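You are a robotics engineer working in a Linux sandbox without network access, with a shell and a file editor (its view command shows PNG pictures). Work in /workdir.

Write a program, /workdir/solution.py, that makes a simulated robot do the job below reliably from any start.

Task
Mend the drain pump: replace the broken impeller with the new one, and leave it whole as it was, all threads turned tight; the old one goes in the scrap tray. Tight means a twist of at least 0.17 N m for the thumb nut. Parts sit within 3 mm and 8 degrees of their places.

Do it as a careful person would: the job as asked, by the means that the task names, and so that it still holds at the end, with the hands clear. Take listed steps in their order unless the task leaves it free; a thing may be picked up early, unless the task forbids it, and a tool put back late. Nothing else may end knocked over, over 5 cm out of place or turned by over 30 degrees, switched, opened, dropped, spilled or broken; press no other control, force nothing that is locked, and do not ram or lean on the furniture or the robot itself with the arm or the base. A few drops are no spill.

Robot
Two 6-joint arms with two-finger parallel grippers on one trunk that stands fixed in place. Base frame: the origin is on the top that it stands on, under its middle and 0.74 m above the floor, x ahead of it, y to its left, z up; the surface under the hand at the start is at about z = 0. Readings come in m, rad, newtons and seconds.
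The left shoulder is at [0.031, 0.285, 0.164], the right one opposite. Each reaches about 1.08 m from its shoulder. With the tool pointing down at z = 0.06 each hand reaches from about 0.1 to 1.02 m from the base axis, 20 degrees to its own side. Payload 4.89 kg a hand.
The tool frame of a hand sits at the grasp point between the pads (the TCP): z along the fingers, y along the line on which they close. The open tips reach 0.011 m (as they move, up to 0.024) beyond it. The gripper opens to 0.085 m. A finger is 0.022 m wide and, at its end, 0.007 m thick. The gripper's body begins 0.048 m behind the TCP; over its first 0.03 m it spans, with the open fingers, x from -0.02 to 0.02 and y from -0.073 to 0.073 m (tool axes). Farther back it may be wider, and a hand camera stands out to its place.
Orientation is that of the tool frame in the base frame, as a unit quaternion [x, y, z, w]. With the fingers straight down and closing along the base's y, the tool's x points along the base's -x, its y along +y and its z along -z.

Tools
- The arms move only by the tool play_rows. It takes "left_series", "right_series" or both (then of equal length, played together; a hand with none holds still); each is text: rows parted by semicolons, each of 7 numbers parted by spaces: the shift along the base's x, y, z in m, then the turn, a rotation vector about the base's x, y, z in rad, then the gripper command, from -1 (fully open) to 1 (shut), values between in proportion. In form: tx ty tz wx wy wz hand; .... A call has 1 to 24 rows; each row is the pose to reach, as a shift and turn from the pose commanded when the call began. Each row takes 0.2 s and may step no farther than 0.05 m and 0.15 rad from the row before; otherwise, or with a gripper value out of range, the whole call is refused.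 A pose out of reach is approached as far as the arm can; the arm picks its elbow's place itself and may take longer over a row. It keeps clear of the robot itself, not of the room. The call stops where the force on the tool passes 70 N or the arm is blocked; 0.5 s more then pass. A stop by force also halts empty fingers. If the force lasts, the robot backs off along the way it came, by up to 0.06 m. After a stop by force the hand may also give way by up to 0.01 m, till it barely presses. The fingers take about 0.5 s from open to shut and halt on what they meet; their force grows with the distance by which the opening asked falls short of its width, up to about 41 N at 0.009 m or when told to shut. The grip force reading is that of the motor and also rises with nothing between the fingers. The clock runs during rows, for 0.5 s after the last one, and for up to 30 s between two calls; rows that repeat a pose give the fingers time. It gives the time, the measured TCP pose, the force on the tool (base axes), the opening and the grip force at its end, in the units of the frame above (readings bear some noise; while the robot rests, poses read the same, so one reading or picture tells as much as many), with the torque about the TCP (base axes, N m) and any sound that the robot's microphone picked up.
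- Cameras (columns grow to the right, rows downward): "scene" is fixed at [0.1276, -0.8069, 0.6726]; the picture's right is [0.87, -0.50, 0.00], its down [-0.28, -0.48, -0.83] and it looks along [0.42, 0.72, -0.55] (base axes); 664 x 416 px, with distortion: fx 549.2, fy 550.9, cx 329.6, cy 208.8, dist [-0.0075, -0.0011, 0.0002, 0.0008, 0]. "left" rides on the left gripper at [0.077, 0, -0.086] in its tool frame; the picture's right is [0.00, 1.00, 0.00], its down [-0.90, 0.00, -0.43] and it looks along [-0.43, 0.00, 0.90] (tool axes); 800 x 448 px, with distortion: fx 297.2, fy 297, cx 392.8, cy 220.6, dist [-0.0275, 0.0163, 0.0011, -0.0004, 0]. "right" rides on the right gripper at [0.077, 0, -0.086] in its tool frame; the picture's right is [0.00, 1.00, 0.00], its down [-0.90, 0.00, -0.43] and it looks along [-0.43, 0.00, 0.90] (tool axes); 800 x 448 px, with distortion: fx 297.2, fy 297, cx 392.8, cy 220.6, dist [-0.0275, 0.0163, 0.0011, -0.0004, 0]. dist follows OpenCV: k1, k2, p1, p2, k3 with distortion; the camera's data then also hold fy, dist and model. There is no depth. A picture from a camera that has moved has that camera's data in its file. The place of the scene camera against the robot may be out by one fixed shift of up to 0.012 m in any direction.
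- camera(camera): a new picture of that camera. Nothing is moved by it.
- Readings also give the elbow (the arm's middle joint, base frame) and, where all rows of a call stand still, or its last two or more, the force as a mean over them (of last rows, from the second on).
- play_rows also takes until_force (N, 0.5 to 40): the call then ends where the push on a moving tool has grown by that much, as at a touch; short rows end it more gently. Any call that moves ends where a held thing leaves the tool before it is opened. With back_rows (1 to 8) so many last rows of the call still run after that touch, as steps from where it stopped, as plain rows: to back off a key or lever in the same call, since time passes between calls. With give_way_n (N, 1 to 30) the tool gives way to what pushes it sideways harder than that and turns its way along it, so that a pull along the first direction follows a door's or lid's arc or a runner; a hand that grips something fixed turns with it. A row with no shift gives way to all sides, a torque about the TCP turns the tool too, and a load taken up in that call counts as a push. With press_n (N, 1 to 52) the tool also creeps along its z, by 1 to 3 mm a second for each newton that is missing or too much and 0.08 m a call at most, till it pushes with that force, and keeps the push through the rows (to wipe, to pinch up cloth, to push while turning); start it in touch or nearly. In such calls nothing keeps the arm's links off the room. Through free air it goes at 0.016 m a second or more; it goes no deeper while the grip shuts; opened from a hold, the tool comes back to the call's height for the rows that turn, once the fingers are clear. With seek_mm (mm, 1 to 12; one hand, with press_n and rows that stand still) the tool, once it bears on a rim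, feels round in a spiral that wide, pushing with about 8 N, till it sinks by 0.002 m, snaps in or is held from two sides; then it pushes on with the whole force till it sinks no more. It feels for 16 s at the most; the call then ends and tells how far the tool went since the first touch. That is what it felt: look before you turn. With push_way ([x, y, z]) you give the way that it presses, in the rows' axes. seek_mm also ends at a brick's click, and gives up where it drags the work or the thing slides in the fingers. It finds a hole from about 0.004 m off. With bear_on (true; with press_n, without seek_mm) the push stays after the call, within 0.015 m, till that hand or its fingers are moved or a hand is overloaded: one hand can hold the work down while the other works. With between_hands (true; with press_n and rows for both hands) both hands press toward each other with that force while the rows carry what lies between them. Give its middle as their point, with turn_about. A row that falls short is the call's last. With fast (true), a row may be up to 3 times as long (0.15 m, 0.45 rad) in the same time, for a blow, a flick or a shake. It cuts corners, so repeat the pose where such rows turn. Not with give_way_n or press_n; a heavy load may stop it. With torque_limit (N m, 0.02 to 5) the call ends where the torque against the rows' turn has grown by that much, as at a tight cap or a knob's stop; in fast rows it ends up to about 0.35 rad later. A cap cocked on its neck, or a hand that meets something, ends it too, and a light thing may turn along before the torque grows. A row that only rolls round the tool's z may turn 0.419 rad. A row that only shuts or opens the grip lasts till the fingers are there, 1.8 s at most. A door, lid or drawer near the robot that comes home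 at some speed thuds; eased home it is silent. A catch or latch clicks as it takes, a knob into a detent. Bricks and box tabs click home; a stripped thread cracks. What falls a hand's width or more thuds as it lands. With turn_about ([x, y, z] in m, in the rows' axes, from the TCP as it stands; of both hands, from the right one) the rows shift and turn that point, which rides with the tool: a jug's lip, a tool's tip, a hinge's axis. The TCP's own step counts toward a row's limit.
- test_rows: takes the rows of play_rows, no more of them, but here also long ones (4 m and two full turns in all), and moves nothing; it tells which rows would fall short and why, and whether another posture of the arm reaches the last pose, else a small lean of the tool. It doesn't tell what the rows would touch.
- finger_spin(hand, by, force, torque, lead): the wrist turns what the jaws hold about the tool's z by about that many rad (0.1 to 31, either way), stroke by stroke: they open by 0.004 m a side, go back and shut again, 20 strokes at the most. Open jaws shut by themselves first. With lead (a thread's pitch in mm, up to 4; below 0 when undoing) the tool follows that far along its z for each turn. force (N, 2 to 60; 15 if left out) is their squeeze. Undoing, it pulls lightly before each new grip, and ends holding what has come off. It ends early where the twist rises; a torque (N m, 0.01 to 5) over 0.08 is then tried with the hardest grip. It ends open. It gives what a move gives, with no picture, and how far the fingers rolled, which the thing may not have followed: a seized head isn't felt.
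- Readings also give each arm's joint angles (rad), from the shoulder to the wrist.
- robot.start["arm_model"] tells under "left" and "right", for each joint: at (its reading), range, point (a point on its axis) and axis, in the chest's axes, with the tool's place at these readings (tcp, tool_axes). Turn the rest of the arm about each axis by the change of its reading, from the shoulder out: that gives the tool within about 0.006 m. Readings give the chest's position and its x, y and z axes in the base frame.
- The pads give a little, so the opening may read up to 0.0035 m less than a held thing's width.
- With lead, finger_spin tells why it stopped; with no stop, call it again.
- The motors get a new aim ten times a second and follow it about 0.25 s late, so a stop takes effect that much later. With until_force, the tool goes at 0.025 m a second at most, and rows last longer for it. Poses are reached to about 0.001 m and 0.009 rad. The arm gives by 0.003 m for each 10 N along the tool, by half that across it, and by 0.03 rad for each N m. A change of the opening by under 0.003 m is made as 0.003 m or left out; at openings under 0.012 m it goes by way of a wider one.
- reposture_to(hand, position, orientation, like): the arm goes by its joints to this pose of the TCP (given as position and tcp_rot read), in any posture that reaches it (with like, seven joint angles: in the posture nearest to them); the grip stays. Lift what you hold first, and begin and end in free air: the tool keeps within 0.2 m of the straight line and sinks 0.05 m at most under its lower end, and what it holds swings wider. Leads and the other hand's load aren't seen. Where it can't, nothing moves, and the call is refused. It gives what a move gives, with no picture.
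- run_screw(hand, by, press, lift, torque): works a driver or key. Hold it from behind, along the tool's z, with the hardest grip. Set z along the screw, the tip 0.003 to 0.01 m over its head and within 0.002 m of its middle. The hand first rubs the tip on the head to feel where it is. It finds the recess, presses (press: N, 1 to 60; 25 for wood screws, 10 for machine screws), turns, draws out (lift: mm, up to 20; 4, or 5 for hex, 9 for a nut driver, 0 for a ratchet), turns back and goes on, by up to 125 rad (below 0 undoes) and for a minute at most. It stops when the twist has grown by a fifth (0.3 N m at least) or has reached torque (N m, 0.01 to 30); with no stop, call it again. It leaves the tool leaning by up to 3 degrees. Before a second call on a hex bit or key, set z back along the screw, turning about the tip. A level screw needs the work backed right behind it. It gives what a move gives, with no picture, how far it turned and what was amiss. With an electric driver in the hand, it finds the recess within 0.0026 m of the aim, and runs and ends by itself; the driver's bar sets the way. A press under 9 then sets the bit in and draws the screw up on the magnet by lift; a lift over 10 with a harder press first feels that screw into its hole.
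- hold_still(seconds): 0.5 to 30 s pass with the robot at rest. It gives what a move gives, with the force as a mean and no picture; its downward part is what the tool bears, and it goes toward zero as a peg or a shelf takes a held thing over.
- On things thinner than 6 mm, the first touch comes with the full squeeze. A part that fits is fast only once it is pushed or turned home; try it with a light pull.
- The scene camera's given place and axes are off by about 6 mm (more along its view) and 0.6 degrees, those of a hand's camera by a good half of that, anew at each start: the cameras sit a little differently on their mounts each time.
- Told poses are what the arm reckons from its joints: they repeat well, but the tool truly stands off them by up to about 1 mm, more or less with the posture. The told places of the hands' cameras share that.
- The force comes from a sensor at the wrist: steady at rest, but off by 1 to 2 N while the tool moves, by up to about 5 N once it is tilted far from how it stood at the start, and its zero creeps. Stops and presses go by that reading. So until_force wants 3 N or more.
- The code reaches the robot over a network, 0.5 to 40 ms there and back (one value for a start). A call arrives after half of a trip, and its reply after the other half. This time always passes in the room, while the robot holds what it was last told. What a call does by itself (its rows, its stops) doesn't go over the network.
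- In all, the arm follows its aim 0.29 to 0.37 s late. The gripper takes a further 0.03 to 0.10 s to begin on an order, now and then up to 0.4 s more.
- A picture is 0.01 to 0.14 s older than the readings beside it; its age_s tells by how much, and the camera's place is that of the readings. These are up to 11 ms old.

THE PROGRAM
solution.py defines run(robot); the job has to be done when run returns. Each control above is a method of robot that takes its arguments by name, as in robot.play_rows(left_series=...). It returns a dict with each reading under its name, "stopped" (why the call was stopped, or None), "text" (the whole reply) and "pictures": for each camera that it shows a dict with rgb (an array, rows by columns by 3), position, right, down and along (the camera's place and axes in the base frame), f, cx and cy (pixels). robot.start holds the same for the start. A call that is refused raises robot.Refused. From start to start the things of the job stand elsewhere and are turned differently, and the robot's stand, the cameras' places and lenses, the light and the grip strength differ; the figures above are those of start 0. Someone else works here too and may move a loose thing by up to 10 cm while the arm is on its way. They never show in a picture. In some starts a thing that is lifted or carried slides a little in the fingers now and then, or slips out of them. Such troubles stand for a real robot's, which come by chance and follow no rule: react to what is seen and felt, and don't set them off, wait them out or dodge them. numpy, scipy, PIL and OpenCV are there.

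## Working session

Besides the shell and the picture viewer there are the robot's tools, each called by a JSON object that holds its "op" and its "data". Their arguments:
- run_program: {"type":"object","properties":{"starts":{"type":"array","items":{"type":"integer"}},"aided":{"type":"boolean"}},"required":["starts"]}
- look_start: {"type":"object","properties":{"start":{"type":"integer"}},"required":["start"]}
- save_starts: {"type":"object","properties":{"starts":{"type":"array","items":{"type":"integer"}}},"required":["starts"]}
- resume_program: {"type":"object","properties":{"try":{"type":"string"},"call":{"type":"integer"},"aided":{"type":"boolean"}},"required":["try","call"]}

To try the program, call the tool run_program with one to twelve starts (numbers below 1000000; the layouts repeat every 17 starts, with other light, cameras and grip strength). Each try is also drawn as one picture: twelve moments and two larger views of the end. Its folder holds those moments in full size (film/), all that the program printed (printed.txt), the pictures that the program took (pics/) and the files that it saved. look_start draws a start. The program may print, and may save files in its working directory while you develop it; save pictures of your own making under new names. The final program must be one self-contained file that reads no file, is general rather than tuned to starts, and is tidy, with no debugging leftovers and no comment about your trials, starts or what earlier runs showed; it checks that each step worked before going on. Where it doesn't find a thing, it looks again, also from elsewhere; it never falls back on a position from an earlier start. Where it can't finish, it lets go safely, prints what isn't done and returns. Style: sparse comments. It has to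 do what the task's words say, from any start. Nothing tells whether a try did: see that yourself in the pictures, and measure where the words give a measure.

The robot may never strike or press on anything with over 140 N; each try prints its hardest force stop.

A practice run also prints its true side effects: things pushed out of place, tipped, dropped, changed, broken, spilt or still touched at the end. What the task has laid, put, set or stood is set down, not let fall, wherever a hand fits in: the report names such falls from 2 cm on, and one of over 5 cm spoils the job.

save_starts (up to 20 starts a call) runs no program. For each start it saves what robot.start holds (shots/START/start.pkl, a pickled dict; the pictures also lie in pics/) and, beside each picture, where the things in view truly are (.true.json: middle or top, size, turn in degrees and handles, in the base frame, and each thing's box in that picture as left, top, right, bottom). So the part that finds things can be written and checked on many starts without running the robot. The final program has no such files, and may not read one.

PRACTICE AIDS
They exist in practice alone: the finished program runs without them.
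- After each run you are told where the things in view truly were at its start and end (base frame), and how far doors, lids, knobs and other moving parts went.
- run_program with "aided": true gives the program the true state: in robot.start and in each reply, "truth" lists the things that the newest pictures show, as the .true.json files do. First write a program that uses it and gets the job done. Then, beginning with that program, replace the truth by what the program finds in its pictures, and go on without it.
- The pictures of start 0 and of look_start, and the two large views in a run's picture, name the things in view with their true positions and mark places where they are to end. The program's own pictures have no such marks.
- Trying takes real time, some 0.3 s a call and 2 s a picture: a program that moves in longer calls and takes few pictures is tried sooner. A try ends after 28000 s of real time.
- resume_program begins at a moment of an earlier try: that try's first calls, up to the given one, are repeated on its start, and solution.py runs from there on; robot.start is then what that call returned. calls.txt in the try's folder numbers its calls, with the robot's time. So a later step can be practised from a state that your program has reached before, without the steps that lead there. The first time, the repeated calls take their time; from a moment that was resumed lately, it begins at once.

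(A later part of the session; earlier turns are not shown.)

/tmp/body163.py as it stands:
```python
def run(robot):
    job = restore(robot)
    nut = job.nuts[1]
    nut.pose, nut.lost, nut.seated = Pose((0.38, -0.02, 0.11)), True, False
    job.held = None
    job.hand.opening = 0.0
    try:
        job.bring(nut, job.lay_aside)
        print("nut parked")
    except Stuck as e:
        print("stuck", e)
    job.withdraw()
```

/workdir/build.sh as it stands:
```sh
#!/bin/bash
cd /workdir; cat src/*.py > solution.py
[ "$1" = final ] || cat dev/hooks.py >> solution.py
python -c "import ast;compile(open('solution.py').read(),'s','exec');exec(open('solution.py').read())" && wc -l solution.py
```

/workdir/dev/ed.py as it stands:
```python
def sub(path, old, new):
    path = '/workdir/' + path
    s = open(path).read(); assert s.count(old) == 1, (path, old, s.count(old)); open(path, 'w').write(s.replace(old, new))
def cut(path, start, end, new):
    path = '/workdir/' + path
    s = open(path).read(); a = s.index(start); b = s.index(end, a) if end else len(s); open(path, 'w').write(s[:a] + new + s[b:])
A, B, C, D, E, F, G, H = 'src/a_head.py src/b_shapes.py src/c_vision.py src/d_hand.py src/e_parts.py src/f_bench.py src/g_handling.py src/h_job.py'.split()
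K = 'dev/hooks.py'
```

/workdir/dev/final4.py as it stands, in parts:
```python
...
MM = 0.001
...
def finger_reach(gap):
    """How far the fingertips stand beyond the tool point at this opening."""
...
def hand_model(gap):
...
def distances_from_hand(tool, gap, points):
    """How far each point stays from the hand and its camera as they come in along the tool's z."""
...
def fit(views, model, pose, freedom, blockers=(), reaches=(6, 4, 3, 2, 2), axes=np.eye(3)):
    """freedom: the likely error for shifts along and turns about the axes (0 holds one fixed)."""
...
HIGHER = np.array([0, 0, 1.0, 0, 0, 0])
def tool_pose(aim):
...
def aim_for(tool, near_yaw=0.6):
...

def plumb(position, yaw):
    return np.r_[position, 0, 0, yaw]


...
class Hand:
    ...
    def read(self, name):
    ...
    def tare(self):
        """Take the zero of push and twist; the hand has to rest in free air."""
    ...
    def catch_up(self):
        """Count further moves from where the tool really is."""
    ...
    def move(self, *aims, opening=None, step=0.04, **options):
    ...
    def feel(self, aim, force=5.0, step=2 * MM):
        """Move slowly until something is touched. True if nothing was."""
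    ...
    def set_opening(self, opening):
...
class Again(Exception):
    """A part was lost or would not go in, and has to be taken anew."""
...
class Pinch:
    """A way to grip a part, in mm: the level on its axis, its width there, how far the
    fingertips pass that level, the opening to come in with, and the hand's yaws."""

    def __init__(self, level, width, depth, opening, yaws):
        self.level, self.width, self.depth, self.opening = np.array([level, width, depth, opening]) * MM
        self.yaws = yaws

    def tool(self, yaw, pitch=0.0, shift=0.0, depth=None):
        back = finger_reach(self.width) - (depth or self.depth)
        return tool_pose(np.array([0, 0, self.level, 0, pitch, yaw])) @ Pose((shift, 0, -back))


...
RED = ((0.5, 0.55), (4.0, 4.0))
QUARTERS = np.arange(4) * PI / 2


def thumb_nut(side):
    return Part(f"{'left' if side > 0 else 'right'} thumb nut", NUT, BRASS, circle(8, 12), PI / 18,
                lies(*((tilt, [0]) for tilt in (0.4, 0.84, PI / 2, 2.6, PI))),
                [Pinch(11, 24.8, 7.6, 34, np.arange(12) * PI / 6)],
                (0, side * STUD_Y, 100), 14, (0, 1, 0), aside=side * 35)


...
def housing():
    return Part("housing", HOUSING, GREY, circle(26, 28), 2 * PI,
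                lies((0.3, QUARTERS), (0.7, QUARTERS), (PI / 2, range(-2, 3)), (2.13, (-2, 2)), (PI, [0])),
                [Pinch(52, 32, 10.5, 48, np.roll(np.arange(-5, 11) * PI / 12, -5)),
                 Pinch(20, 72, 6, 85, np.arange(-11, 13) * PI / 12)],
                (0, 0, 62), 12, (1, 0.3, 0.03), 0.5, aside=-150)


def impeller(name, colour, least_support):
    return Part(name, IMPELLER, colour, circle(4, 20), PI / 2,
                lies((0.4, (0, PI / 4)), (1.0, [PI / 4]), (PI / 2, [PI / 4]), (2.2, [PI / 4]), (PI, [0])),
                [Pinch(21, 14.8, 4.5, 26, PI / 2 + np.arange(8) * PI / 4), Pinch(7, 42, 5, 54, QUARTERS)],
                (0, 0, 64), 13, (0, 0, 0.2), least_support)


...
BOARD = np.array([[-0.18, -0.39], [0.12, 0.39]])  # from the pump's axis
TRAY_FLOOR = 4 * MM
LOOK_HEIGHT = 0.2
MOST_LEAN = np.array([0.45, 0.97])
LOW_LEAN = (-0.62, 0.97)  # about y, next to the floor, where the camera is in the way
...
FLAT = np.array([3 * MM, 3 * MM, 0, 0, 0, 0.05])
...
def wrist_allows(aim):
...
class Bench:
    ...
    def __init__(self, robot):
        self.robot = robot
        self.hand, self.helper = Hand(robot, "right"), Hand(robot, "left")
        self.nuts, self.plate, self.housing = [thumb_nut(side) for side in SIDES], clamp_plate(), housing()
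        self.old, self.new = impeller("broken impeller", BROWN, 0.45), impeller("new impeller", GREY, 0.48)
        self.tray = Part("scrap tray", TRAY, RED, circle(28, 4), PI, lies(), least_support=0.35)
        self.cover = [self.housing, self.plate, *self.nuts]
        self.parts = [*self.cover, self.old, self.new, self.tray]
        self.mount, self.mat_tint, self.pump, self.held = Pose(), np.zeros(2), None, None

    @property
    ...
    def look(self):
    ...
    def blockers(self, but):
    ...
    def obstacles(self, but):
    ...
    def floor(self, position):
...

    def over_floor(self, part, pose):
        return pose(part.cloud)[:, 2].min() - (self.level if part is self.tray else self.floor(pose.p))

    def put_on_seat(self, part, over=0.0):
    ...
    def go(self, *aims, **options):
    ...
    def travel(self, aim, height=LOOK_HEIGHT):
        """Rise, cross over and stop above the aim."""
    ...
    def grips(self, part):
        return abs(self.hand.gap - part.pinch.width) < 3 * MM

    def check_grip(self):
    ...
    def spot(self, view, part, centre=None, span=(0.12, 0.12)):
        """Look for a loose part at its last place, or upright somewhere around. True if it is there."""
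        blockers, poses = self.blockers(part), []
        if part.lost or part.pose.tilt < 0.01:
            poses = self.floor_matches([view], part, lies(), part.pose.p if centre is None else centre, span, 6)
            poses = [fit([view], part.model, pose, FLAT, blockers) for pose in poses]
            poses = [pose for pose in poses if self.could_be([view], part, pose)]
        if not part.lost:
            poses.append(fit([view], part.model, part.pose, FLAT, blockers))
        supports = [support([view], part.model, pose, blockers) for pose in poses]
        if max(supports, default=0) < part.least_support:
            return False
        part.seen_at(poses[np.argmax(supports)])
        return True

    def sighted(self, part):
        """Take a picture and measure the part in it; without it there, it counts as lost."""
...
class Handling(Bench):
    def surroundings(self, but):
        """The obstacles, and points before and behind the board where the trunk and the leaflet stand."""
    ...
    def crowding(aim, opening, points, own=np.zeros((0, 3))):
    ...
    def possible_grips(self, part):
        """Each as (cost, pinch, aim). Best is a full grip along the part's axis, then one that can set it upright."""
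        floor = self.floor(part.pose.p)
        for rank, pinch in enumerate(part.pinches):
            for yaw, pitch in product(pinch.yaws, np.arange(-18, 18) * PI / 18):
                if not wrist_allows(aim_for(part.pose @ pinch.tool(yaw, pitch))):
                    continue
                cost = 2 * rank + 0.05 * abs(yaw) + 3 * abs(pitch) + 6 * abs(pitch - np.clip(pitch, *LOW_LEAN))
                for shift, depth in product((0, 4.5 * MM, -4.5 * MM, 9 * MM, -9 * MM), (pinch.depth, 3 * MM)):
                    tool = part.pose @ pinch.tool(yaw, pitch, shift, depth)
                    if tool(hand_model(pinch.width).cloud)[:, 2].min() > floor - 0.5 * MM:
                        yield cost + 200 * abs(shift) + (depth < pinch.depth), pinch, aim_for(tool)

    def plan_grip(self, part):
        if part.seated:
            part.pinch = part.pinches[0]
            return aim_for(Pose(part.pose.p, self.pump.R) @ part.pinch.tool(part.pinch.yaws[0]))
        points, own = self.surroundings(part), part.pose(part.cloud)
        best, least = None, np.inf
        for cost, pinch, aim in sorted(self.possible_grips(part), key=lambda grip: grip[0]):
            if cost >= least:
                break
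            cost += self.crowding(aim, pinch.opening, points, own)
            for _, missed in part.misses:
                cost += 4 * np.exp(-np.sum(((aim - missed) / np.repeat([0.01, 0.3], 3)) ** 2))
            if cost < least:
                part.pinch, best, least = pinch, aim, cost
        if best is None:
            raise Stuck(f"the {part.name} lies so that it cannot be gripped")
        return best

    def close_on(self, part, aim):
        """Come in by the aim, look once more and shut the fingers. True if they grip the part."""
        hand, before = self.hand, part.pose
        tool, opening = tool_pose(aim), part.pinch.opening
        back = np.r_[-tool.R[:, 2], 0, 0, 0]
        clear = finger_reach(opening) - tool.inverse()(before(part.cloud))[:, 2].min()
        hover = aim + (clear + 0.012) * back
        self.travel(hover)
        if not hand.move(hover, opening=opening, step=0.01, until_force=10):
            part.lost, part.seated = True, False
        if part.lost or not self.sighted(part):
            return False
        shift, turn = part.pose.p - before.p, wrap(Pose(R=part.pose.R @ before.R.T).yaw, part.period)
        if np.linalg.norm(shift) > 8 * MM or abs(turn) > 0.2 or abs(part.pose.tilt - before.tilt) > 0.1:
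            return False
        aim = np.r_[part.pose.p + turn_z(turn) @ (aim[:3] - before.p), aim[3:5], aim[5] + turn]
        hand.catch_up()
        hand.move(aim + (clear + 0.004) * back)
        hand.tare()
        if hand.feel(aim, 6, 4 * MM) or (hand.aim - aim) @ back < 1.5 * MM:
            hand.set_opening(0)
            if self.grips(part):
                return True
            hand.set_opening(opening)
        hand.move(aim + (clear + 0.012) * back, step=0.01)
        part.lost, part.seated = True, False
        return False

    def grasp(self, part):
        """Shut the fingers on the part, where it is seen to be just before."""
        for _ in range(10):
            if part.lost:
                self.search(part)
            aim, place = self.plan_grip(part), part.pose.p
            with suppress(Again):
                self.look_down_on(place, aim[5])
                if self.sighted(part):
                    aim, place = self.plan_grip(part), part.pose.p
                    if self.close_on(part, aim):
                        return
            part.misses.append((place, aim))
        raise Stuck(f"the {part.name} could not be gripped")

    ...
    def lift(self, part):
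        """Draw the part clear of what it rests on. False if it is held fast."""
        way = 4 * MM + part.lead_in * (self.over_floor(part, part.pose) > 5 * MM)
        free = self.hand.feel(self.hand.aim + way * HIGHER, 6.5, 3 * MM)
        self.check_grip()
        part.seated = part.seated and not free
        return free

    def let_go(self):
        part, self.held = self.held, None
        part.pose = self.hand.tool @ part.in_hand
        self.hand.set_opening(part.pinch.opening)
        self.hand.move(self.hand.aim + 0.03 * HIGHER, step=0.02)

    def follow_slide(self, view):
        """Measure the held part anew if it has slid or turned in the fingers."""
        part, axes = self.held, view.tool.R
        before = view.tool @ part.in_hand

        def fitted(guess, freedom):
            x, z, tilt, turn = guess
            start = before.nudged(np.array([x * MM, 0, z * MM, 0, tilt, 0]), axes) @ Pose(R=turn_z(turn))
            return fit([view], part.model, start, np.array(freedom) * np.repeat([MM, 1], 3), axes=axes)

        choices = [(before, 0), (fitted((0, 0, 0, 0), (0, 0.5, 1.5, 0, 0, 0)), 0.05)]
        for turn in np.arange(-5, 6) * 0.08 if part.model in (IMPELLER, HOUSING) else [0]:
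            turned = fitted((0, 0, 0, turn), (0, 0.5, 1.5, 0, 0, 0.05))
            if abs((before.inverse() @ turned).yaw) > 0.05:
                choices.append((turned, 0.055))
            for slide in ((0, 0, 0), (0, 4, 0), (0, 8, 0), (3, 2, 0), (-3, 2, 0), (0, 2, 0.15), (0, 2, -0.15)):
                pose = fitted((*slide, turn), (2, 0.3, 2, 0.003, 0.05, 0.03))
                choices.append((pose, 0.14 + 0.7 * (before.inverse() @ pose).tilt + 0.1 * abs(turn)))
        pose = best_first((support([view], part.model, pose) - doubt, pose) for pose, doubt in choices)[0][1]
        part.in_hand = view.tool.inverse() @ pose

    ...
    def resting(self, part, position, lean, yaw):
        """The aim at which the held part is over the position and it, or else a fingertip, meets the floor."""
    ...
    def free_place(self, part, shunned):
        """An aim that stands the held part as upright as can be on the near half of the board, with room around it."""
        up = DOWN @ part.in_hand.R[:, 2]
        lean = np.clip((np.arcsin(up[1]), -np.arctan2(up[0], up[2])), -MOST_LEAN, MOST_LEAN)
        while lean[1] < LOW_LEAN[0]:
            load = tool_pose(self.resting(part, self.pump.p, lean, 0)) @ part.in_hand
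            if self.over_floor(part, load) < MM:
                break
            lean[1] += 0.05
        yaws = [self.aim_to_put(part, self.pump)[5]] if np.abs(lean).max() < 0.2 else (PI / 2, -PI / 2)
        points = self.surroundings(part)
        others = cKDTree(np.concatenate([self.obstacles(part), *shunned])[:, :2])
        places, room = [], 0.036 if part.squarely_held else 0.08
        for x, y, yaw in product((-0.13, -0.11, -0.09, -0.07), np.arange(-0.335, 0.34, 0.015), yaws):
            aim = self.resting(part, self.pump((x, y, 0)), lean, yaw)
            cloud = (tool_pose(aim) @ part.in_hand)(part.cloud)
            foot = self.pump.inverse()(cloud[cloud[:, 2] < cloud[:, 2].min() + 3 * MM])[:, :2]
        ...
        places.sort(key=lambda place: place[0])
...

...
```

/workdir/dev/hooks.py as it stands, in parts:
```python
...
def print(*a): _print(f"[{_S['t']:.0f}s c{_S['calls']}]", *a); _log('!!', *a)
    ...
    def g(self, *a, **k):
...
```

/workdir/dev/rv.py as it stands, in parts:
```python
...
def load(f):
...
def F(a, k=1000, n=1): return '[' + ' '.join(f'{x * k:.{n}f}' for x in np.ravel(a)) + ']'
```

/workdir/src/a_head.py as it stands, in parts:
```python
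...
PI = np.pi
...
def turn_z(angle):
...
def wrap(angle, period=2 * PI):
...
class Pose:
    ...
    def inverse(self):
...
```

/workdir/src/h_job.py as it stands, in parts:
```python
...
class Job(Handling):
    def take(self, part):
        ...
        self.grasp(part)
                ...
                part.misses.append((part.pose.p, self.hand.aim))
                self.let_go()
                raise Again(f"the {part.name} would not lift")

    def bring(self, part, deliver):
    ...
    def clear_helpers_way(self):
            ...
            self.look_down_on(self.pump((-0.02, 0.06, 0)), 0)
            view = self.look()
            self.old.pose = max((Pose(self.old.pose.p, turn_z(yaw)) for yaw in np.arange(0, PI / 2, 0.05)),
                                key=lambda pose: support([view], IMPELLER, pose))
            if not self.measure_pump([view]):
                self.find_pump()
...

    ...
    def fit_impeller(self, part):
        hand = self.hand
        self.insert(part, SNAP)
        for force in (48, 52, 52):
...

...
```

```bash
cd /workdir && grep -v "^.\{0,14\} *~r n=[0-9]*  to.* 229\.\|measure_pump" runs/048_start163/log.txt | sed 's/| T:.*clamp plate/| plate/; s/; new imp.*//' | cut -c1-260 | sed -n 1,75p; grep -h "LOOK v001" runs/048_start163/log.txt
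```

```text
[0s c0] > grasp left thumb nut
[0s c0]  > search left thumb nut
[226s c2]   LOOK v001 | plate [394 -70 112] -90.0/0
[229s c4]   LOOK v002 | plate [394 -70 112] -90.0/0
[233s c6]   LOOK v003 | plate [394 -70 112] -90.0/0
[235s c8]   LOOK v004 | plate [394 -70 112] -90.0/0
[235s c8]   = hunt left thumb nut ->  sup [0.77, 0.77, 0.76, 0.74, 0.73, 0.59, 0.59, 0.57] merit 0.73 [347.1 -25.5 17.4] yaw 38.0 tilt 48.1
[235s c8]  = plan_grip left thumb nut ->  sup [] [366.7 -8.6 36.1] [17.4 54.9 59.6] in part [1.8 3.2 31.8] w 0.024800000000000003
[266s c10]  ~r n=2  to [347.1 -25.5 209.1] [0.0 0.0 59.6] err [0.7 0.1 -0.3] [-0.2 0.1 0.0] F[0.1 1.4 1.0] Mz -0.01 gap 0.0  
[266s c11]  LOOK v005 | plate [394 -70 112] -90.0/0
[266s c11]  = spot left thumb nut -> True sup [0.78] [347.1 -25.6 17.4] yaw 8.4 tilt 48.1
[266s c11]  = plan_grip left thumb nut ->  sup [] [366.9 -8.7 36.1] [17.4 54.9 59.2] in part [1.8 3.2 31.8] w 0.024800000000000003
[268s c12]  ~r n=9  to [380.3 3.2 209.1] [17.4 54.9 59.2] err [-0.1 -0.2 0.1] [-0.4 -0.3 0.2] F[-0.3 1.4 0.1] Mz 0.15 gap 0.0  
[272s c13]  ~r n=18 {'until_force': 10} to [380.3 3.2 47.5] [17.4 54.9 59.2] err [-0.7 -0.2 95.5] [-0.3 0.3 -0.1] F[-1.9 1.1 2.3] Mz 0.04 gap 33.5 NOT stopped in row 9 (right hand): the force on the tool changed by as much as was asked; the commanded pose now 
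[272s c13]  > search left thumb nut
[279s c17]   LOOK v006 | plate [394 -70 112] -90.0/0
[283s c19]   LOOK v007 | plate [394 -70 112] -90.0/0
[286s c21]   LOOK v008 | plate [394 -70 112] -90.0/0
[288s c23]   LOOK v009 | plate [394 -70 112] -90.0/0
[288s c23]   = hunt left thumb nut ->  sup [0.76, 0.76, 0.76, 0.73, 0.56, 0.54, 0.53, 0.52] merit 0.70 [347.2 -25.6 17.6] yaw 39.4 tilt 48.1
[288s c23]  = plan_grip left thumb nut ->  sup [] [366.5 -8.2 36.2] [17.4 54.9 61.0] in part [1.8 3.2 31.8] w 0.024800000000000003
[318s c25]  ~r n=2  to [347.2 -25.6 209.1] [0.0 0.0 61.0] err [1.0 0.5 0.3] [0.1 -0.1 0.2] F[-0.7 -0.1 0.7] Mz -0.03 gap 34.0  
[318s c26]  LOOK v010 | plate [394 -70 112] -90.0/0
[318s c26]  = spot left thumb nut -> True sup [0.75] [347.1 -26.0 17.6] yaw 10.3 tilt 48.1
[318s c26]  = plan_grip left thumb nut ->  sup [] [366.3 -8.5 36.2] [17.4 54.9 61.1] in part [1.8 3.2 31.8] w 0.024800000000000003
[321s c27]  ~r n=9  to [379.4 3.9 209.1] [17.4 54.9 61.1] err [0.9 -0.2 -0.3] [0.3 -0.2 0.1] F[-0.6 0.5 0.1] Mz 0.09 gap 34.0  
[325s c28]  ~r n=18 {'until_force': 10} to [379.4 3.9 47.6] [17.4 54.9 61.1] err [0.5 -0.3 96.4] [0.1 -0.1 -0.1] F[-2.8 0.1 2.2] Mz 0.08 gap 33.5 NOT stopped in row 8 (right hand): the force on the tool changed by as much as was asked; the commanded pose now l
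[325s c28]  > search left thumb nut
[332s c32]   LOOK v011 | plate [394 -70 112] -90.0/0
[335s c34]   LOOK v012 | plate [394 -70 112] -90.0/0
[338s c36]   LOOK v013 | plate [394 -70 112] -90.0/0
[341s c38]   LOOK v014 | plate [394 -70 112] -90.0/0
[341s c38]   = hunt left thumb nut ->  sup [0.78, 0.78, 0.72, 0.72, 0.58, 0.57, 0.57, 0.54] merit 0.66 [347.1 -25.2 17.1] yaw 37.8 tilt 48.1
[341s c38]  = plan_grip left thumb nut ->  sup [] [366.1 -10.9 39.4] [17.4 54.9 59.4] in part [-0.4 -0.7 32.5] w 0.024800000000000003
[371s c40]  ~r n=2  to [347.1 -25.2 209.1] [0.0 0.0 59.4] err [0.7 0.4 0.4] [-0.1 -0.2 0.3] F[-0.6 0.7 0.8] Mz -0.02 gap 34.0  
[371s c41]  LOOK v015 | plate [394 -70 112] -90.0/0
[371s c41]  = spot left thumb nut -> True sup [0.78] [347.2 -25.7 17.1] yaw 8.5 tilt 48.1
[371s c41]  = plan_grip left thumb nut ->  sup [] [366.1 -11.3 39.4] [17.4 54.9 59.3] in part [-0.4 -0.7 32.5] w 0.024800000000000003
[373s c42]  ~r n=9  to [379.5 0.7 209.1] [17.4 54.9 59.3] err [0.4 0.2 0.3] [0.1 -0.4 0.1] F[-1.2 0.3 0.1] Mz 0.1 gap 34.0  
[377s c43]  ~r n=17 {'until_force': 10} to [379.5 0.7 50.8] [17.4 54.9 59.3] err [-0.2 -0.1 93.6] [0.0 -0.2 -0.0] F[-3.0 1.7 0.1] Mz 0.1 gap 33.5 NOT stopped in row 8 (right hand): the force on the tool changed by as much as was asked; the commanded pose now l
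[377s c43]  > search left thumb nut
[384s c47]   LOOK v016 | plate [394 -70 112] -90.0/0
[388s c49]   LOOK v017 | plate [394 -70 112] -90.0/0
[391s c51]   LOOK v018 | plate [394 -70 112] -90.0/0
[393s c53]   LOOK v019 | plate [394 -70 112] -90.0/0
[393s c53]   = hunt left thumb nut ->  sup [0.75, 0.7, 0.56, 0.56, 0.54, 0.54, 0.52, 0.52] merit 0.61 [347.3 -25.8 17.6] yaw 39.8 tilt 48.1
[393s c53]  = plan_grip left thumb nut ->  sup [] [366.4 -8.3 36.2] [17.4 54.9 61.4] in part [1.8 3.2 31.8] w 0.024800000000000003
[423s c55]  ~r n=2  to [347.3 -25.8 209.1] [0.0 0.0 61.4] err [0.8 1.0 0.6] [-0.2 0.1 0.3] F[-0.9 -0.1 0.4] Mz -0.01 gap 34.0  
[423s c56]  LOOK v020 | plate [394 -70 112] -90.0/0
[423s c56]  = spot left thumb nut -> True sup [0.75] [347.2 -26.0 17.6] yaw 10.3 tilt 48.1
[423s c56]  = plan_grip left thumb nut ->  sup [] [366.4 -8.5 36.2] [17.4 54.9 61.2] in part [1.8 3.2 31.8] w 0.024800000000000003
[425s c57]  ~r n=9  to [379.4 4.0 209.1] [17.4 54.9 61.2] err [0.2 0.4 0.7] [0.1 -0.3 0.4] F[-0.9 -0.1 -0.8] Mz 0.06 gap 34.0  
[429s c58]  ~r n=18 {'until_force': 10} to [379.4 4.0 47.6] [17.4 54.9 61.2] err [0.2 0.1 96.7] [-0.0 -0.2 0.3] F[-1.8 0.2 0.8] Mz 0.15 gap 34.0 NOT stopped in row 8 (right hand): the force on the tool changed by as much as was asked; the commanded pose now l 
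[429s c58]  > search left thumb nut
[436s c62]   LOOK v021 | plate [394 -70 112] -90.0/0
[440s c64]   LOOK v022 | plate [394 -70 112] -90.0/0
[443s c66]   LOOK v023 | plate [394 -70 112] -90.0/0
[445s c68]   LOOK v024 | plate [394 -70 112] -90.0/0
[445s c68]   = hunt left thumb nut ->  sup [0.76, 0.73, 0.56, 0.56, 0.55, 0.54, 0.54, 0.53] merit 0.61 [347.0 -25.2 17.6] yaw 36.9 tilt 48.1
[445s c68]  = plan_grip left thumb nut ->  sup [] [367.0 -8.7 36.3] [17.4 54.9 58.5] in part [1.8 3.2 31.8] w 0.024800000000000003
[475s c70]  ~r n=2  to [347.0 -25.2 209.1] [0.0 0.0 58.5] err [0.6 0.7 0.4] [0.2 0.1 0.1] F[-1.0 0.8 0.1] Mz -0.02 gap 34.0  
[475s c71]  LOOK v025 | plate [394 -70 112] -90.0/0
[475s c71]  = spot left thumb nut -> True sup [0.78] [347.0 -25.5 17.6] yaw 7.6 tilt 48.1
[475s c71]  = plan_grip left thumb nut ->  sup [] [367.0 -8.9 36.3] [17.4 54.9 58.5] in part [1.8 3.2 31.8] w 0.024800000000000003
[478s c72]  ~r n=9  to [380.6 2.8 209.1] [17.4 54.9 58.5] err [0.5 0.3 0.1] [0.1 0.1 -0.2] F[-0.9 0.3 0.2] Mz 0.08 gap 34.0  
[482s c73]  ~r n=18 {'until_force': 10} to [380.6 2.8 47.7] [17.4 54.9 58.5] err [0.0 0.5 95.5] [0.0 0.2 -0.2] F[-2.2 0.9 1.6] Mz 0.06 gap 33.5 NOT stopped in row 9 (right hand): the force on the tool changed by as much as was asked; the commanded pose now l 
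[482s c73]  > search left thumb nut
[489s c77]   LOOK v026 | plate [394 -70 112] -90.0/0
[492s c79]   LOOK v027 | plate [394 -70 112] -90.0/0
[496s c81]   LOOK v028 | plate [394 -70 112] -90.0/0
[498s c83]   LOOK v029 | plate [394 -70 112] -90.0/0
[498s c83]   = hunt left thumb nut ->  sup [0.75, 0.7, 0.56, 0.55, 0.52, 0.51, 0.51, 0.51] merit 0.55 [347.3 -25.1 14.4] yaw 37.3 tilt 48.1
[498s c83]  = plan_grip left thumb nut ->  sup [] [366.3 -10.9 36.6] [17.4 54.9 58.9] in part [-0.4 -0.7 32.5] w 0.024800000000000003
[528s c85]  ~r n=2  to [347.3 -25.1 209.1] [0.0 0.0 58.9] err [1.0 -0.1 -0.3] [0.1 -0.1 0.1] F[-1.0 -0.1 1.4] Mz -0.01 gap 34.0  
[528s c86]  LOOK v030 | plate [394 -70 112] -90.0/0
[226s c2]   LOOK v001 | T: pump housing [376 -70 104] -90.0/0; clamp plate [394 -70 112] -90.0/0; new impeller [357 75 22] -80.0/0; thumb nut [352 -23 23] -172.0/45; thumb nut [264 -105 17] 173.0/0; pump motor [391 -70 66] -90.0/0; pump board [364 -70 9] -90.0/0; scrap tray [434 -290 22] -90.0/0
```

```bash
cd /workdir && cat dev/rv.py dev/lib.py | head -80; grep "plan_grip\|NOT" runs/048_start163/log.txt | cut -c1-190 | sed -n 16,50p
```

```text
# helpers to replay saved views with the current sources
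import sys, pickle, glob
for f in sorted(glob.glob('/workdir/src/*.py')): exec(compile(open(f).read(), f, 'exec'))
_vt = open('/workdir/dev/vt.py').read(); exec(_vt[_vt.index('def draw'):_vt.index('def six')])
class Fake:
    def __init__(s, d):
        hq = Rotation.from_matrix(d['helper'][1]).as_quat()
        s.start = {'right_ft_force': [0] * 3, 'left_ft_force': [0] * 3, 'right_moment': [0] * 3, 'left_moment': [0] * 3, 'right_position': d['p'], 'right_tcp_rot': d['q'], 'right_finger_gap': d['gap'], 'right_finger_force': 0, 'right_joint angles': [0.6] + [0] * 6,
                   'left_position': d['helper'][0], 'left_tcp_rot': hq, 'left_finger_gap': d['helper'][2], 'left_finger_force': 0, 'left_joint angles': [0] * 7}
def load(f):
    d = pickle.load(open(f, 'rb')); job = Job(Fake(d))
    job.mount, job.mat_tint = Pose(*d['mount']), d['mat']; job.pump = d['pump'] and Pose(*d['pump'])
    for p in job.parts:
        if p.name in d['parts']:
            t = d['parts'][p.name]; p.pose, p.seated, p.lost = Pose(*t[:2]), t[2], len(t) > 3 and t[3]
            p.over_seat = t[4] if len(t) > 3 else float(p.seated and p in job.nuts) * max(0, (job.pump.inverse() @ p.pose).p[2] - p.seat.p[2])
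        if d['held'] and d['held'][0] == p.name: job.held, p.in_hand = p, Pose(*d['held'][1:])
    rgb = cv2.imread(f[:-3] + 'png')[..., ::-1].copy()
    v = View(dict(d['pic'], rgb=rgb), job.hand.tool, d['gap'], job.mount); v.raw, v.d = rgb, d
    return job, v
def F(a, k=1000, n=1): return '[' + ' '.join(f'{x * k:.{n}f}' for x in np.ravel(a)) + ']'
import numpy as np, cv2, pickle
from scipy.spatial.transform import Rotation as Rot

def down(yaw=0.0, pitch=0.0):
    return Rot.from_euler('z', yaw) * Rot.from_euler('y', -pitch) * Rot.from_quat([0, 1, 0, 0])

def grip_cmd(gap):
    return float(np.clip(1 - 2 * gap / 0.085, -1, 1))

class Arm:
    def __init__(s, robot, side):
        s.r, s.side = robot, side
        s.last = robot.start
        s.pitch = 0.0
        s.sync()
        s.regrip()
    def regrip(s):
        s.g = 1.0 if s.get('finger_force') > 5 else grip_cmd(s.get('finger_gap'))
    def get(s, k): return np.array(s.last[s.side + '_' + k])
    def myaw(s):
        q = s.get('joint angles'); est = (q[0] - q[6]) * (1 if s.side == 'right' else -1)
        y = Rot.from_quat(s.get('tcp_rot')).apply([0, 1, 0]); a = np.arctan2(-y[0], y[1])
        return a + 2 * np.pi * np.round((est - a) / (2 * np.pi))
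    def sync(s):
        s.p = s.get('position').astype(float); s.R = Rot.from_quat(s.get('tcp_rot')); s.yaw = s.myaw()
    def note(s, tag):
        l = s.last
        z = Rot.from_quat(s.get('tcp_rot')).apply([0, 0, 1])
        print(f"[{l['time_s']:.1f}] {tag}: p={s.get('position')} yaw={np.degrees(s.myaw()):.1f} tilt={np.degrees(z[:2]).round(1)} F={s.get('ft_force')} M={s.get('moment')} gap={s.get('finger_gap')} gf={s.get('finger_force')}" + (' STOP ' + l['stopped'][:90] if l['stopped'] else ''))
    def move(s, p=None, yaw=None, g=None, pitch=None, step=0.04, astep=0.14, hold=0, tag='move', quiet=False, **kw):
        p = s.p if p is None else np.array(p, float)
        yaw = s.yaw if yaw is None else yaw
        pitch = s.pitch if pitch is None else pitch
        if g is not None: s.g = g
        while True:
            d = p - s.p
            n = max(1, int(np.ceil(max(np.linalg.norm(d) / step, np.hypot(yaw - s.yaw, pitch - s.pitch) / astep) - 1e-9)))
            m = min(n, 20 - hold)
            ks = list(range(1, m + 1)) + ([m] * hold if m == n else [])
            Rk = lambda k: down(s.yaw + (yaw - s.yaw) * k / n, s.pitch + (pitch - s.pitch) * k / n)
            rows = ';'.join(' '.join(f'{v:.5f}' for v in [*(d * k / n), *(Rk(k) * s.R.inv()).as_rotvec(), s.g]) for k in ks)
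            s.last = s.r.play_rows(**{s.side + '_series': rows}, **kw)
            if s.last['stopped'] or kw:
                s.sync(); break
            s.p, s.R, s.yaw, s.pitch = s.p + d * m / n, Rk(m), s.yaw + (yaw - s.yaw) * m / n, s.pitch + (pitch - s.pitch) * m / n
            if m == n: break
        if not quiet: s.note(tag)
        if kw: s.extra()
        elif np.linalg.norm(s.get('position') - s.p) > 0.02: s.extra(); raise RuntimeError('short')
        return s.last
    def extra(s):
        std = ('time_s', 'left_', 'right_', 'chest', 'left joints', 'right joints')
        print('    >>', [(k, v) for k, v in s.last.items() if not k.startswith(std + ('text', 'pictures', 'truth'))])
    def settle(s, p=None, yaw=None, n=3):
        p = s.p.copy() if p is None else np.array(p, float); yaw = s.yaw if yaw is None else yaw
        for i in range(n):
            s.sync()
            if np.linalg.norm(s.p - p) < 0.0002 and (s.R * down(yaw, s.pitch).inv()).magnitude() < 0.004: break
            s.move(p, yaw, hold=1, tag='settle')
[498s c83]  = plan_grip left thumb nut ->  sup [] [366.3 -10.9 36.6] [17.4 54.9 58.9] in part [-0.4 -0.7 32.5] w 0.024800000000000003
[528s c86]  = plan_grip left thumb nut ->  sup [] [366.6 -10.7 36.6] [17.4 54.9 58.8] in part [-0.4 -0.7 32.5] w 0.024800000000000003
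[534s c88]  ~r n=18 {'until_force': 10} to [380.1 1.2 48.0] [17.4 54.9 58.8] err [0.6 -0.3 97.1] [-0.1 -0.0 0.1] F[-2.3 -0.1 1.4] Mz 0.12 gap 33.5 NOT stopped in row 8 (right hand): the forc
[550s c98]  = plan_grip left thumb nut ->  sup [] [366.7 -8.5 36.0] [17.4 54.9 59.4] in part [1.8 3.2 31.8] w 0.024800000000000003
[580s c101]  = plan_grip left thumb nut ->  sup [] [366.7 -8.8 36.0] [17.4 54.9 59.3] in part [1.8 3.2 31.8] w 0.024800000000000003
[587s c103]  ~r n=18 {'until_force': 10} to [380.2 3.2 47.4] [17.4 54.9 59.3] err [-0.2 0.7 96.2] [0.3 -0.0 -0.2] F[-1.5 0.5 0.9] Mz 0.14 gap 34.0 NOT stopped in row 9 (right hand): the forc
[603s c113]  = plan_grip left thumb nut ->  sup [] [355.8 -9.1 41.3] [24.1 45.7 123.2] in part [-3.3 5.8 32.9] w 0.024800000000000003
[649s c126]  = plan_grip left thumb nut ->  sup [] [350.3 -8.8 40.9] [-22.6 49.6 80.3] in part [0.0 6.7 32.9] w 0.024800000000000003
[697s c139]  = plan_grip left thumb nut ->  sup [] [352.3 -6.5 40.7] [-12.2 -39.6 -64.0] in part [-3.6 6.2 30.8] w 0.024800000000000003
[731s c143]  = plan_grip left thumb nut ->  sup [] [352.4 -9.2 43.6] [-12.2 -39.6 -63.6] in part [-1.5 2.6 32.4] w 0.024800000000000003
[739s c145]  ~r n=16 {'until_force': 10} to [350.0 5.9 60.9] [-12.2 -39.6 -63.6] err [0.0 1.1 57.6] [0.2 0.1 -0.1] F[-1.5 1.6 -0.1] Mz 0.1 gap 34.0 NOT stopped in row 11 (right hand): the fo
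```

```bash
cd /workdir && cat > /tmp/g1.py <<'E'
exec(open('/workdir/dev/rv.py').read())
import time
job, v = load('/workdir/runs/048_start163/v005.pkl')
part = job.nuts[1]
print(F(part.pose.p), part.pose.tilt, F(job.pump.p))
t=time.time()
grips = sorted(job.possible_grips(part), key=lambda g: g[0]); print(len(grips), time.time()-t)
points, own = job.surroundings(part), part.pose(part.cloud)
print(len(points))
rows=[]
for cost,pinch,aim in grips:
    d = distances_from_hand(tool_pose(aim), pinch.opening, np.concatenate([points, own]))
    rows.append((cost+job.crowding(aim,pinch.opening,points,own),cost,(d[:len(points)]<2*MM).sum(),(d[len(points):]<2*MM).sum(),d[:len(points)].min(),aim))
rows.sort(key=lambda r:r[0])
for r in rows[:25]: print(f'{r[0]:.1f} {r[1]:.1f} hits {r[2]} own {r[3]} dmin {r[4]*1000:.1f}', F(r[5][:3]), F(r[5][3:],57.3,0))
print(time.time()-t)
E
python /tmp/g1.py
```

```text
[347.1 -25.5 17.4] 0.8400000000000004 [393.7 -68.7 9.1]
153 0.06958293914794922
2678
153.8 1.6 hits 53 own 0 dmin 0.0 [366.7 -8.6 36.1] [17 55 60]
196.1 2.5 hits 68 own 0 dmin 0.0 [365.9 -11.1 39.7] [17 55 60]
230.2 3.4 hits 82 own 0 dmin 0.0 [365.1 -13.6 43.3] [17 55 60]
251.8 1.5 hits 89 own 0 dmin 0.0 [363.1 -13.7 37.2] [17 55 60]
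296.8 1.1 hits 102 own 0 dmin 0.0 [365.9 -10.8 38.8] [16 45 58]
302.6 2.4 hits 108 own 0 dmin 0.0 [362.3 -16.2 40.9] [17 55 60]
366.8 2.0 hits 129 own 0 dmin 0.0 [364.6 -13.8 42.0] [16 45 58]
415.5 12.3 hits 143 own 0 dmin 0.0 [337.7 -28.2 37.2] [-8 -42 34]
432.4 1.0 hits 152 own 0 dmin 0.0 [361.9 -15.9 38.9] [16 45 58]
460.0 11.4 hits 155 own 0 dmin 0.0 [340.3 -26.1 40.2] [-8 -42 34]
488.9 12.3 hits 164 own 0 dmin 0.0 [343.0 -24.0 43.2] [-8 -42 34]
495.1 10.8 hits 166 own 0 dmin 0.0 [339.6 -26.6 40.1] [-8 -32 33]
496.9 10.1 hits 168 own 0 dmin 0.0 [338.5 -27.2 40.7] [-8 -22 33]
504.6 2.9 hits 180 own 0 dmin 0.0 [363.3 -16.7 45.1] [16 45 58]
510.9 13.2 hits 172 own 0 dmin 0.0 [345.6 -22.0 46.2] [-8 -42 34]
515.8 9.2 hits 173 own 0 dmin 0.0 [341.9 -24.8 42.4] [-8 -22 33]
521.6 9.9 hits 177 own 0 dmin 0.0 [342.7 -24.3 42.4] [-8 -32 33]
528.1 8.5 hits 180 own 0 dmin 0.0 [340.9 -25.3 43.3] [-7 -12 32]
543.6 8.3 hits 186 own 0 dmin 0.0 [345.4 -22.5 44.1] [-8 -22 33]
543.9 1.9 hits 193 own 0 dmin 0.0 [360.6 -18.8 42.1] [16 45 58]
547.7 10.8 hits 182 own 0 dmin 0.0 [345.8 -22.1 44.8] [-8 -32 33]
559.5 11.3 hits 186 own 0 dmin 0.0 [345.9 -22.8 39.9] [-8 -42 34]
560.3 11.7 hits 190 own 0 dmin 0.0 [348.9 -19.9 47.2] [-8 -32 33]
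566.7 7.6 hits 194 own 0 dmin 0.0 [344.6 -22.9 44.3] [-7 -12 32]
568.5 9.2 hits 192 own 0 dmin 0.0 [348.8 -20.1 45.8] [-8 -22 33]
0.32090234756469727
```

```bash
cd /workdir && rm -rf dev/src4 && cp -r src dev/src4 && cat > /tmp/ed1.py <<'E'
exec(open('/workdir/dev/ed.py').read())
sub(D, '''def plumb(position, yaw):''', '''def backward(aim):
    return np.r_[-tool_pose(aim).R[:, 2], 0, 0, 0]


def plumb(position, yaw):''')

sub(E, '''    fingertips pass that level, the opening to come in with, and the hand's yaws."""

    def __init__(self, level, width, depth, opening, yaws):
        self.level, self.width, self.depth, self.opening = np.array([level, width, depth, opening]) * MM
        self.yaws = yaws
''', '''    fingertips pass that level, the opening to come in with, and the hand's yaws.
    A rough one takes the part round its middle however it lies; it serves to get it out of a corner."""

    def __init__(self, level, width, depth, opening, yaws, rough=False):
        self.level, self.width, self.depth, self.opening = np.array([level, width, depth, opening]) * MM
        self.yaws, self.rough = yaws, rough
''')
sub(E, '''QUARTERS = np.arange(4) * PI / 2
''', '''QUARTERS = np.arange(4) * PI / 2
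ALL_ROUND = np.arange(-11, 13) * PI / 12
''')
sub(E, '''[Pinch(11, 24.8, 7.6, 34, np.arange(12) * PI / 6)],''', '''[Pinch(11, 24.8, 7.6, 34, np.arange(12) * PI / 6), Pinch(0, 16, 5, 36, ALL_ROUND, rough=True)],''')
sub(E, '''Pinch(20, 72, 6, 85, np.arange(-11, 13) * PI / 12)]''', '''Pinch(20, 72, 6, 85, ALL_ROUND)]''')
sub(E, '''Pinch(7, 42, 5, 54, QUARTERS)],''', '''Pinch(7, 42, 5, 54, QUARTERS),
                 Pinch(0, 15, 5, 56, ALL_ROUND, rough=True)],''')
sub(E, '''TRAY_FLOOR = 4 * MM
''', '''TRAY_FLOOR = 4 * MM
FOOT = np.array([48, 68, 3]) * MM
''')

sub(F, '''    def over_floor(self, part, pose):
        return pose(part.cloud)[:, 2].min() - (self.level if part is self.tray else self.floor(pose.p))
''', '''    def lowest(self, points):
        """The least height of the points, where the pump's foot counts as floor."""
        over_foot = (np.abs(self.pump.inverse()(points)[:, :2]) < FOOT[:2]).all(axis=1)
        return (points[:, 2] - FOOT[2] * over_foot).min()

    def over_floor(self, part, pose):
        return self.lowest(pose(part.cloud)) - (self.level if part is self.tray else self.floor(pose.p))
''')
sub(F, '''        return abs(self.hand.gap - part.pinch.width) < 3 * MM
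''', '''        excess = self.hand.gap - part.pinch.width
        return excess > -3 * MM and (part.pinch.rough or excess < 3 * MM)
''')

cut(G, '''        floor = self.floor(part.pose.p)
        for rank''', '''    def plan_grip''', '''        floor = self.floor(part.pose.p)
        for rank, pinch in enumerate(part.pinches):
            frame = Pose(part.pose(part.middle)) if pinch.rough else part.pose
            for yaw, pitch in product(pinch.yaws, np.arange(-18, 18) * PI / 18):
                if not wrist_allows(aim_for(frame @ pinch.tool(yaw, pitch))):
                    continue
                cost = 2 * rank + 0.05 * abs(yaw) + 3 * abs(pitch) + 6 * abs(pitch - np.clip(pitch, *LOW_LEAN))
                for shift, depth in product((0, 4.5 * MM, -4.5 * MM, 9 * MM, -9 * MM), (pinch.depth, 3 * MM)):
                    tool = frame @ pinch.tool(yaw, pitch, shift, depth)
                    if self.lowest(tool(hand_model(pinch.width).cloud)) > floor - 0.5 * MM:
                        yield cost + 12 * pinch.rough + 200 * abs(shift) + (depth < pinch.depth), pinch, aim_for(tool)

''')
cut(G, '''    def close_on(self, part, aim):''', '''    def grasp(self, part):''', '''    def overhang(self, part, hover):
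        """How far behind the hover the hand has to come down to pass by what stands over a loose part."""
        points = self.obstacles(part)
        for distance in [0] if part.seated else np.arange(8) * 0.02:
            way = hover + distance * backward(hover) + np.arange(1, 15)[:, None] * 0.01 * HIGHER
            if all(distances_from_hand(tool_pose(stop), part.pinch.opening, points).min() > 3 * MM for stop in way):
                break
        return distance

    def back_out(self):
        return not self.way_in or self.hand.feel(self.hand.aim + self.way_in * backward(self.hand.aim), 10, 5 * MM)

    def shut_from_hover(self, part, aim, clear):
        """Look once more, go in and shut the fingers. True if they grip the part."""
        hand, before, back = self.hand, part.pose, backward(aim)
        if not self.sighted(part):
            return False
        shift, turn = part.pose.p - before.p, wrap(Pose(R=part.pose.R @ before.R.T).yaw, part.period)
        if np.linalg.norm(shift) > 8 * MM or abs(turn) > 0.2 or abs(part.pose.tilt - before.tilt) > 0.1:
            return False
        aim = np.r_[part.pose.p + turn_z(turn) @ (aim[:3] - before.p), aim[3:5], aim[5] + turn]
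        hand.catch_up()
        hand.move(aim + (clear + 0.004) * back)
        hand.tare()
        if hand.feel(aim, 6, 4 * MM) or (hand.aim - aim) @ back < 1.5 * MM:
            hand.set_opening(0)
            if self.grips(part):
                return True
            hand.set_opening(part.pinch.opening)
        hand.move(aim + (clear + 0.012) * back, step=0.01)
        part.lost, part.seated = True, False
        return False

    def close_on(self, part, aim):
        """Come in by the aim and grip the part; without a grip, go back out."""
        opening, back = part.pinch.opening, backward(aim)
        clear = finger_reach(opening) - tool_pose(aim).inverse()(part.pose(part.cloud))[:, 2].min()
        hover = aim + (clear + 0.012) * back
        self.way_in = self.overhang(part, hover)
        way = [hover + self.way_in * back, hover] if self.way_in else [hover]
        self.travel(way[0])
        if not self.hand.move(*way, opening=opening, step=0.01, until_force=10):
            part.lost, part.seated = True, False
        elif self.shut_from_hover(part, aim, clear):
            self.way_in += (clear + 0.012) * (self.way_in > 0)
            return True
        self.back_out()
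        return False

''')
sub(G, '''        view = self.look()
        pose = fit([view], part.model, part.pose, FLAT, self.blockers(part))
        part.in_hand, self.held = view.tool.inverse() @ pose, part
''', '''        if part.pinch.rough:
            part.in_hand = part.pinch.tool(0).inverse() @ Pose(-part.middle)
        else:
            view = self.look()
            part.in_hand = view.tool.inverse() @ fit([view], part.model, part.pose, FLAT, self.blockers(part))
        self.held = part
''')
sub(G, '''        way = 4 * MM + part.lead_in * (self.over_floor(part, part.pose) > 5 * MM)
        free = self.hand.feel(self.hand.aim + way * HIGHER, 6.5, 3 * MM)
''', '''        way = 4 * MM + part.lead_in * (self.over_floor(part, part.pose) > 5 * MM and not self.way_in)
        free = self.hand.feel(self.hand.aim + way * HIGHER, 6.5, 3 * MM) and self.back_out()
''')
sub(G, '''        self.hand.move(self.hand.aim + 0.03 * HIGHER, step=0.02)
''', '''        self.hand.move(self.hand.aim + 0.03 * backward(self.hand.aim), step=0.02)
''')
sub(G, '''        part, axes = self.held, view.tool.R
        before = view.tool @ part.in_hand
''', '''        part, axes = self.held, view.tool.R
        before = view.tool @ part.in_hand
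        if part.pinch.rough:
            return
''')
sub(G, '''            load = tool_pose(self.resting(part, self.pump.p, lean, 0)) @ part.in_hand
''', '''            load = tool_pose(self.resting(part, self.pump((-0.13, 0, 0)), lean, 0)) @ part.in_hand
''')
cut(G, '''        hand = self.hand
        self.go(np.r_[aim[:2], min(hand.aim[2], aim[2] + 0.04)''', '''        if not part.lost:
            part.pose = upright''', '''        hand, doubt = self.hand, 0.012 * part.pinch.rough
        self.go(np.r_[aim[:2], min(hand.aim[2], aim[2] + 0.04), aim[3:]], step=0.02)
        if hand.feel(aim + (0.008 + doubt) * HIGHER, step=4 * MM):
            hand.feel(aim - (0.006 + doubt) * HIGHER)
        self.check_grip()
        if hand.aim[2] > aim[2] + 4 * MM + doubt:
            self.follow_slide(self.look())
            if hand.aim[2] > self.resting(part, (hand.tool @ part.in_hand).p, aim[3:5], aim[5])[2] + 4 * MM:
                return False
        self.let_go()
        part.misses, part.lost = [], part.pinch.rough or part.pose.tilt > 0.15
''')
sub(F, '''        self.mount, self.mat_tint, self.pump, self.held = Pose(), np.zeros(2), None, None
''', '''        self.mount, self.mat_tint, self.pump, self.held, self.way_in = Pose(), np.zeros(2), None, None, 0.0
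''')
sub(H, '''                self.let_go()
                raise Again(f"the {part.name} would not lift")''', '''                self.let_go()
                self.back_out()
                raise Again(f"the {part.name} would not lift")''')
E
python /tmp/ed1.py && ./build.sh && python /tmp/g1.py; cat src/a_head.py | sed -n 1,120p
```

```text
1659 solution.py
[347.1 -25.5 17.4] 0.8400000000000004 [393.7 -68.7 9.1]
1341 0.4257640838623047
2678
19.4 17.0 hits 1 own 0 dmin 1.6 [343.2 -14.0 40.9] [0 -20 -45]
19.6 16.6 hits 2 own 0 dmin 1.4 [346.0 -12.9 40.9] [-0 -30 -60]
19.7 16.1 hits 2 own 0 dmin 1.5 [346.2 -17.0 42.5] [0 -20 -45]
19.9 18.6 hits 0 own 0 dmin 2.5 [347.9 -9.1 39.5] [0 50 105]
19.9 16.7 hits 2 own 0 dmin 1.4 [346.0 -12.9 40.9] [-0 30 120]
20.3 17.6 hits 1 own 0 dmin 1.2 [348.3 -10.6 38.3] [0 50 105]
20.4 17.5 hits 1 own 0 dmin 1.4 [347.9 -16.2 43.1] [-0 -30 -60]
20.6 17.9 hits 2 own 0 dmin 1.6 [340.2 -11.0 39.4] [0 -20 -45]
20.6 17.6 hits 1 own 0 dmin 1.4 [347.9 -16.2 43.1] [-0 30 120]
20.9 15.1 hits 4 own 0 dmin 1.0 [346.7 -17.5 40.6] [0 -20 -45]
21.0 19.5 hits 1 own 0 dmin 1.9 [348.6 -11.9 43.0] [0 50 105]
21.4 18.5 hits 2 own 0 dmin 1.2 [349.0 -13.4 41.7] [0 50 105]
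23.1 17.5 hits 2 own 0 dmin 0.0 [350.0 -20.8 43.7] [-0 30 135]
23.1 21.0 hits 1 own 0 dmin 1.9 [348.6 -11.9 43.0] [-0 -50 -75]
23.2 17.6 hits 2 own 0 dmin 0.0 [346.5 -17.3 43.1] [-0 30 135]
23.3 16.6 hits 4 own 0 dmin 0.0 [347.2 -18.0 41.4] [-0 30 135]
23.6 18.5 hits 1 own 0 dmin 0.0 [349.3 -20.1 45.4] [-0 30 135]
25.1 16.5 hits 4 own 0 dmin 0.1 [348.4 -17.1 41.4] [-0 -30 -60]
25.4 16.7 hits 5 own 0 dmin 0.0 [343.8 -14.6 40.9] [-0 30 135]
25.5 16.6 hits 4 own 0 dmin 0.1 [348.4 -17.1 41.4] [-0 30 120]
26.9 17.9 hits 3 own 0 dmin 0.0 [337.7 -14.3 39.4] [-0 -20 -30]
27.9 18.1 hits 5 own 0 dmin 0.0 [348.7 -12.2 41.6] [0 40 105]
28.4 18.5 hits 5 own 0 dmin 0.0 [348.7 -12.2 41.6] [0 -40 -75]
28.7 18.4 hits 4 own 0 dmin 0.0 [349.9 -19.6 45.4] [-0 -30 -60]
28.7 18.0 hits 3 own 0 dmin 0.0 [348.6 -17.3 43.0] [-0 40 120]
2.5445058345794678
"""Replace the impeller of the drain pump.

The right hand does the work and finds everything with its own camera, by fitting
solid models of the parts to the edges in its pictures. The left hand holds the motor
down while the old impeller is pulled.
"""
from contextlib import suppress
from functools import lru_cache
from itertools import product

import cv2
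import numpy as np
from scipy import ndimage
from scipy.optimize import least_squares
from scipy.spatial import cKDTree
from scipy.spatial.transform import Rotation

PI = np.pi
MM = 0.001
UP = np.array([0.0, 0.0, 1.0])


def turn_z(angle):
    return Rotation.from_rotvec([0, 0, angle]).as_matrix()


def turn_y(angle):
    return Rotation.from_rotvec([0, angle, 0]).as_matrix()


def wrap(angle, period=2 * PI):
    return (angle + period / 2) % period - period / 2


def unit(v):
    return v / np.maximum(np.linalg.norm(v, axis=-1, keepdims=True), 1e-12)


def best_first(rated):
    return sorted(rated, key=lambda pair: -pair[0])


class Pose:
    def __init__(self, p=(0, 0, 0), R=None):
        self.p = np.array(p, float)
        self.R = np.eye(3) if R is None else np.array(R, float)

    def __call__(self, points):
        return np.asarray(points, float) @ self.R.T + self.p

    def __matmul__(self, other):
        return Pose(self(other.p), self.R @ other.R)

    def inverse(self):
        return Pose(-self.p @ self.R, self.R.T)

    def raised(self, dz):
        return Pose(self.p + dz * UP, self.R)

    def nudged(self, change, axes=np.eye(3)):
        """Shifted along and turned about the axes by the six numbers."""
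        return Pose(self.p + axes @ change[:3], Rotation.from_rotvec(axes @ change[3:]).as_matrix() @ self.R)

    @property
    def yaw(self):
        return np.arctan2(-self.R[0, 1], self.R[1, 1])

    @property
    def tilt(self):
        return np.arccos(np.clip(self.R[2, 2], -1, 1))


def upright(x, y, z, yaw=0.0):
    return Pose((x, y, z), turn_z(yaw))
```

```bash
cd /workdir && cat > /tmp/ed2.py <<'E'
exec(open('/workdir/dev/ed.py').read())
cut(G, '''    def overhang(self, part, hover):''', '''    def back_out''', '''    def overhang(self, part, hover):
        """How far behind the hover the hand has to come down to pass by what stands over a part on the floor."""
        points, distance = self.obstacles(part), 0.0
        while distance < 0.13 and self.over_floor(part, part.pose) < 0.02:
            way = hover + distance * backward(hover) + np.arange(1, 15)[:, None] * 0.01 * HIGHER
            if all(distances_from_hand(tool_pose(stop), part.pinch.opening, points).min() > 3 * MM for stop in way):
                break
            distance += 0.02
        return distance

''')
E
python /tmp/ed2.py && python dev/resume.py 047_start163 14 /tmp/body163.py
```

```text
(no output)
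```

{"op": "resume_program", "data": {"try": "046_start163", "call": 89, "aided": true}}

```text
start 163: the program ran to its end; ended at 371 s after 57 calls; force stops 0; side effects: none; picture: runs/049_start163/film.png
truly, at the start (base frame, m): pump housing middle [0.376, -0.07, 0.104], turned -90.0 degrees; clamp plate middle [0.394, -0.07, 0.111], turned -90.0 degrees; new impeller middle [0.357, 0.075, 0.022], turned -80.0 degrees; thumb nut middle [0.394, -0.014, 0.117], turned -90.0 degrees; thumb nut middle [0.394, -0.126, 0.117], turned -90.0 degrees; scrap tray top [0.434, -0.29, 0.013], turned -90.0 degrees; pump leaflet middle [0.632, -0.07, 0.133], turned -90.0 degrees; scrap tray middle [0.434, -0.29, 0.022], turned -90.0 degrees; pump motor middle [0.391, -0.07, 0.066], turned -90.0 degrees; pump board middle [0.364, -0.07, 0.009], turned -90.0 degrees
truly, at the end (base frame, m): pump housing middle [0.376, -0.07, 0.104], turned -90.0 degrees; clamp plate middle [0.394, -0.07, 0.112], turned -90.0 degrees; new impeller middle [0.357, 0.075, 0.022], turned -80.0 degrees; thumb nut middle [0.322, 0.181, 0.017], turned -158.0 degrees; thumb nut middle [0.264, -0.105, 0.017], turned 173.0 degrees; scrap tray top [0.434, -0.29, 0.013], turned -90.0 degrees; pump motor middle [0.391, -0.07, 0.066], turned -90.0 degrees; pump board middle [0.364, -0.07, 0.009], turned -90.0 degrees
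[301s c28] Trying again: the left thumb nut does not stand upright yet.
[368s c56] nut parked
```

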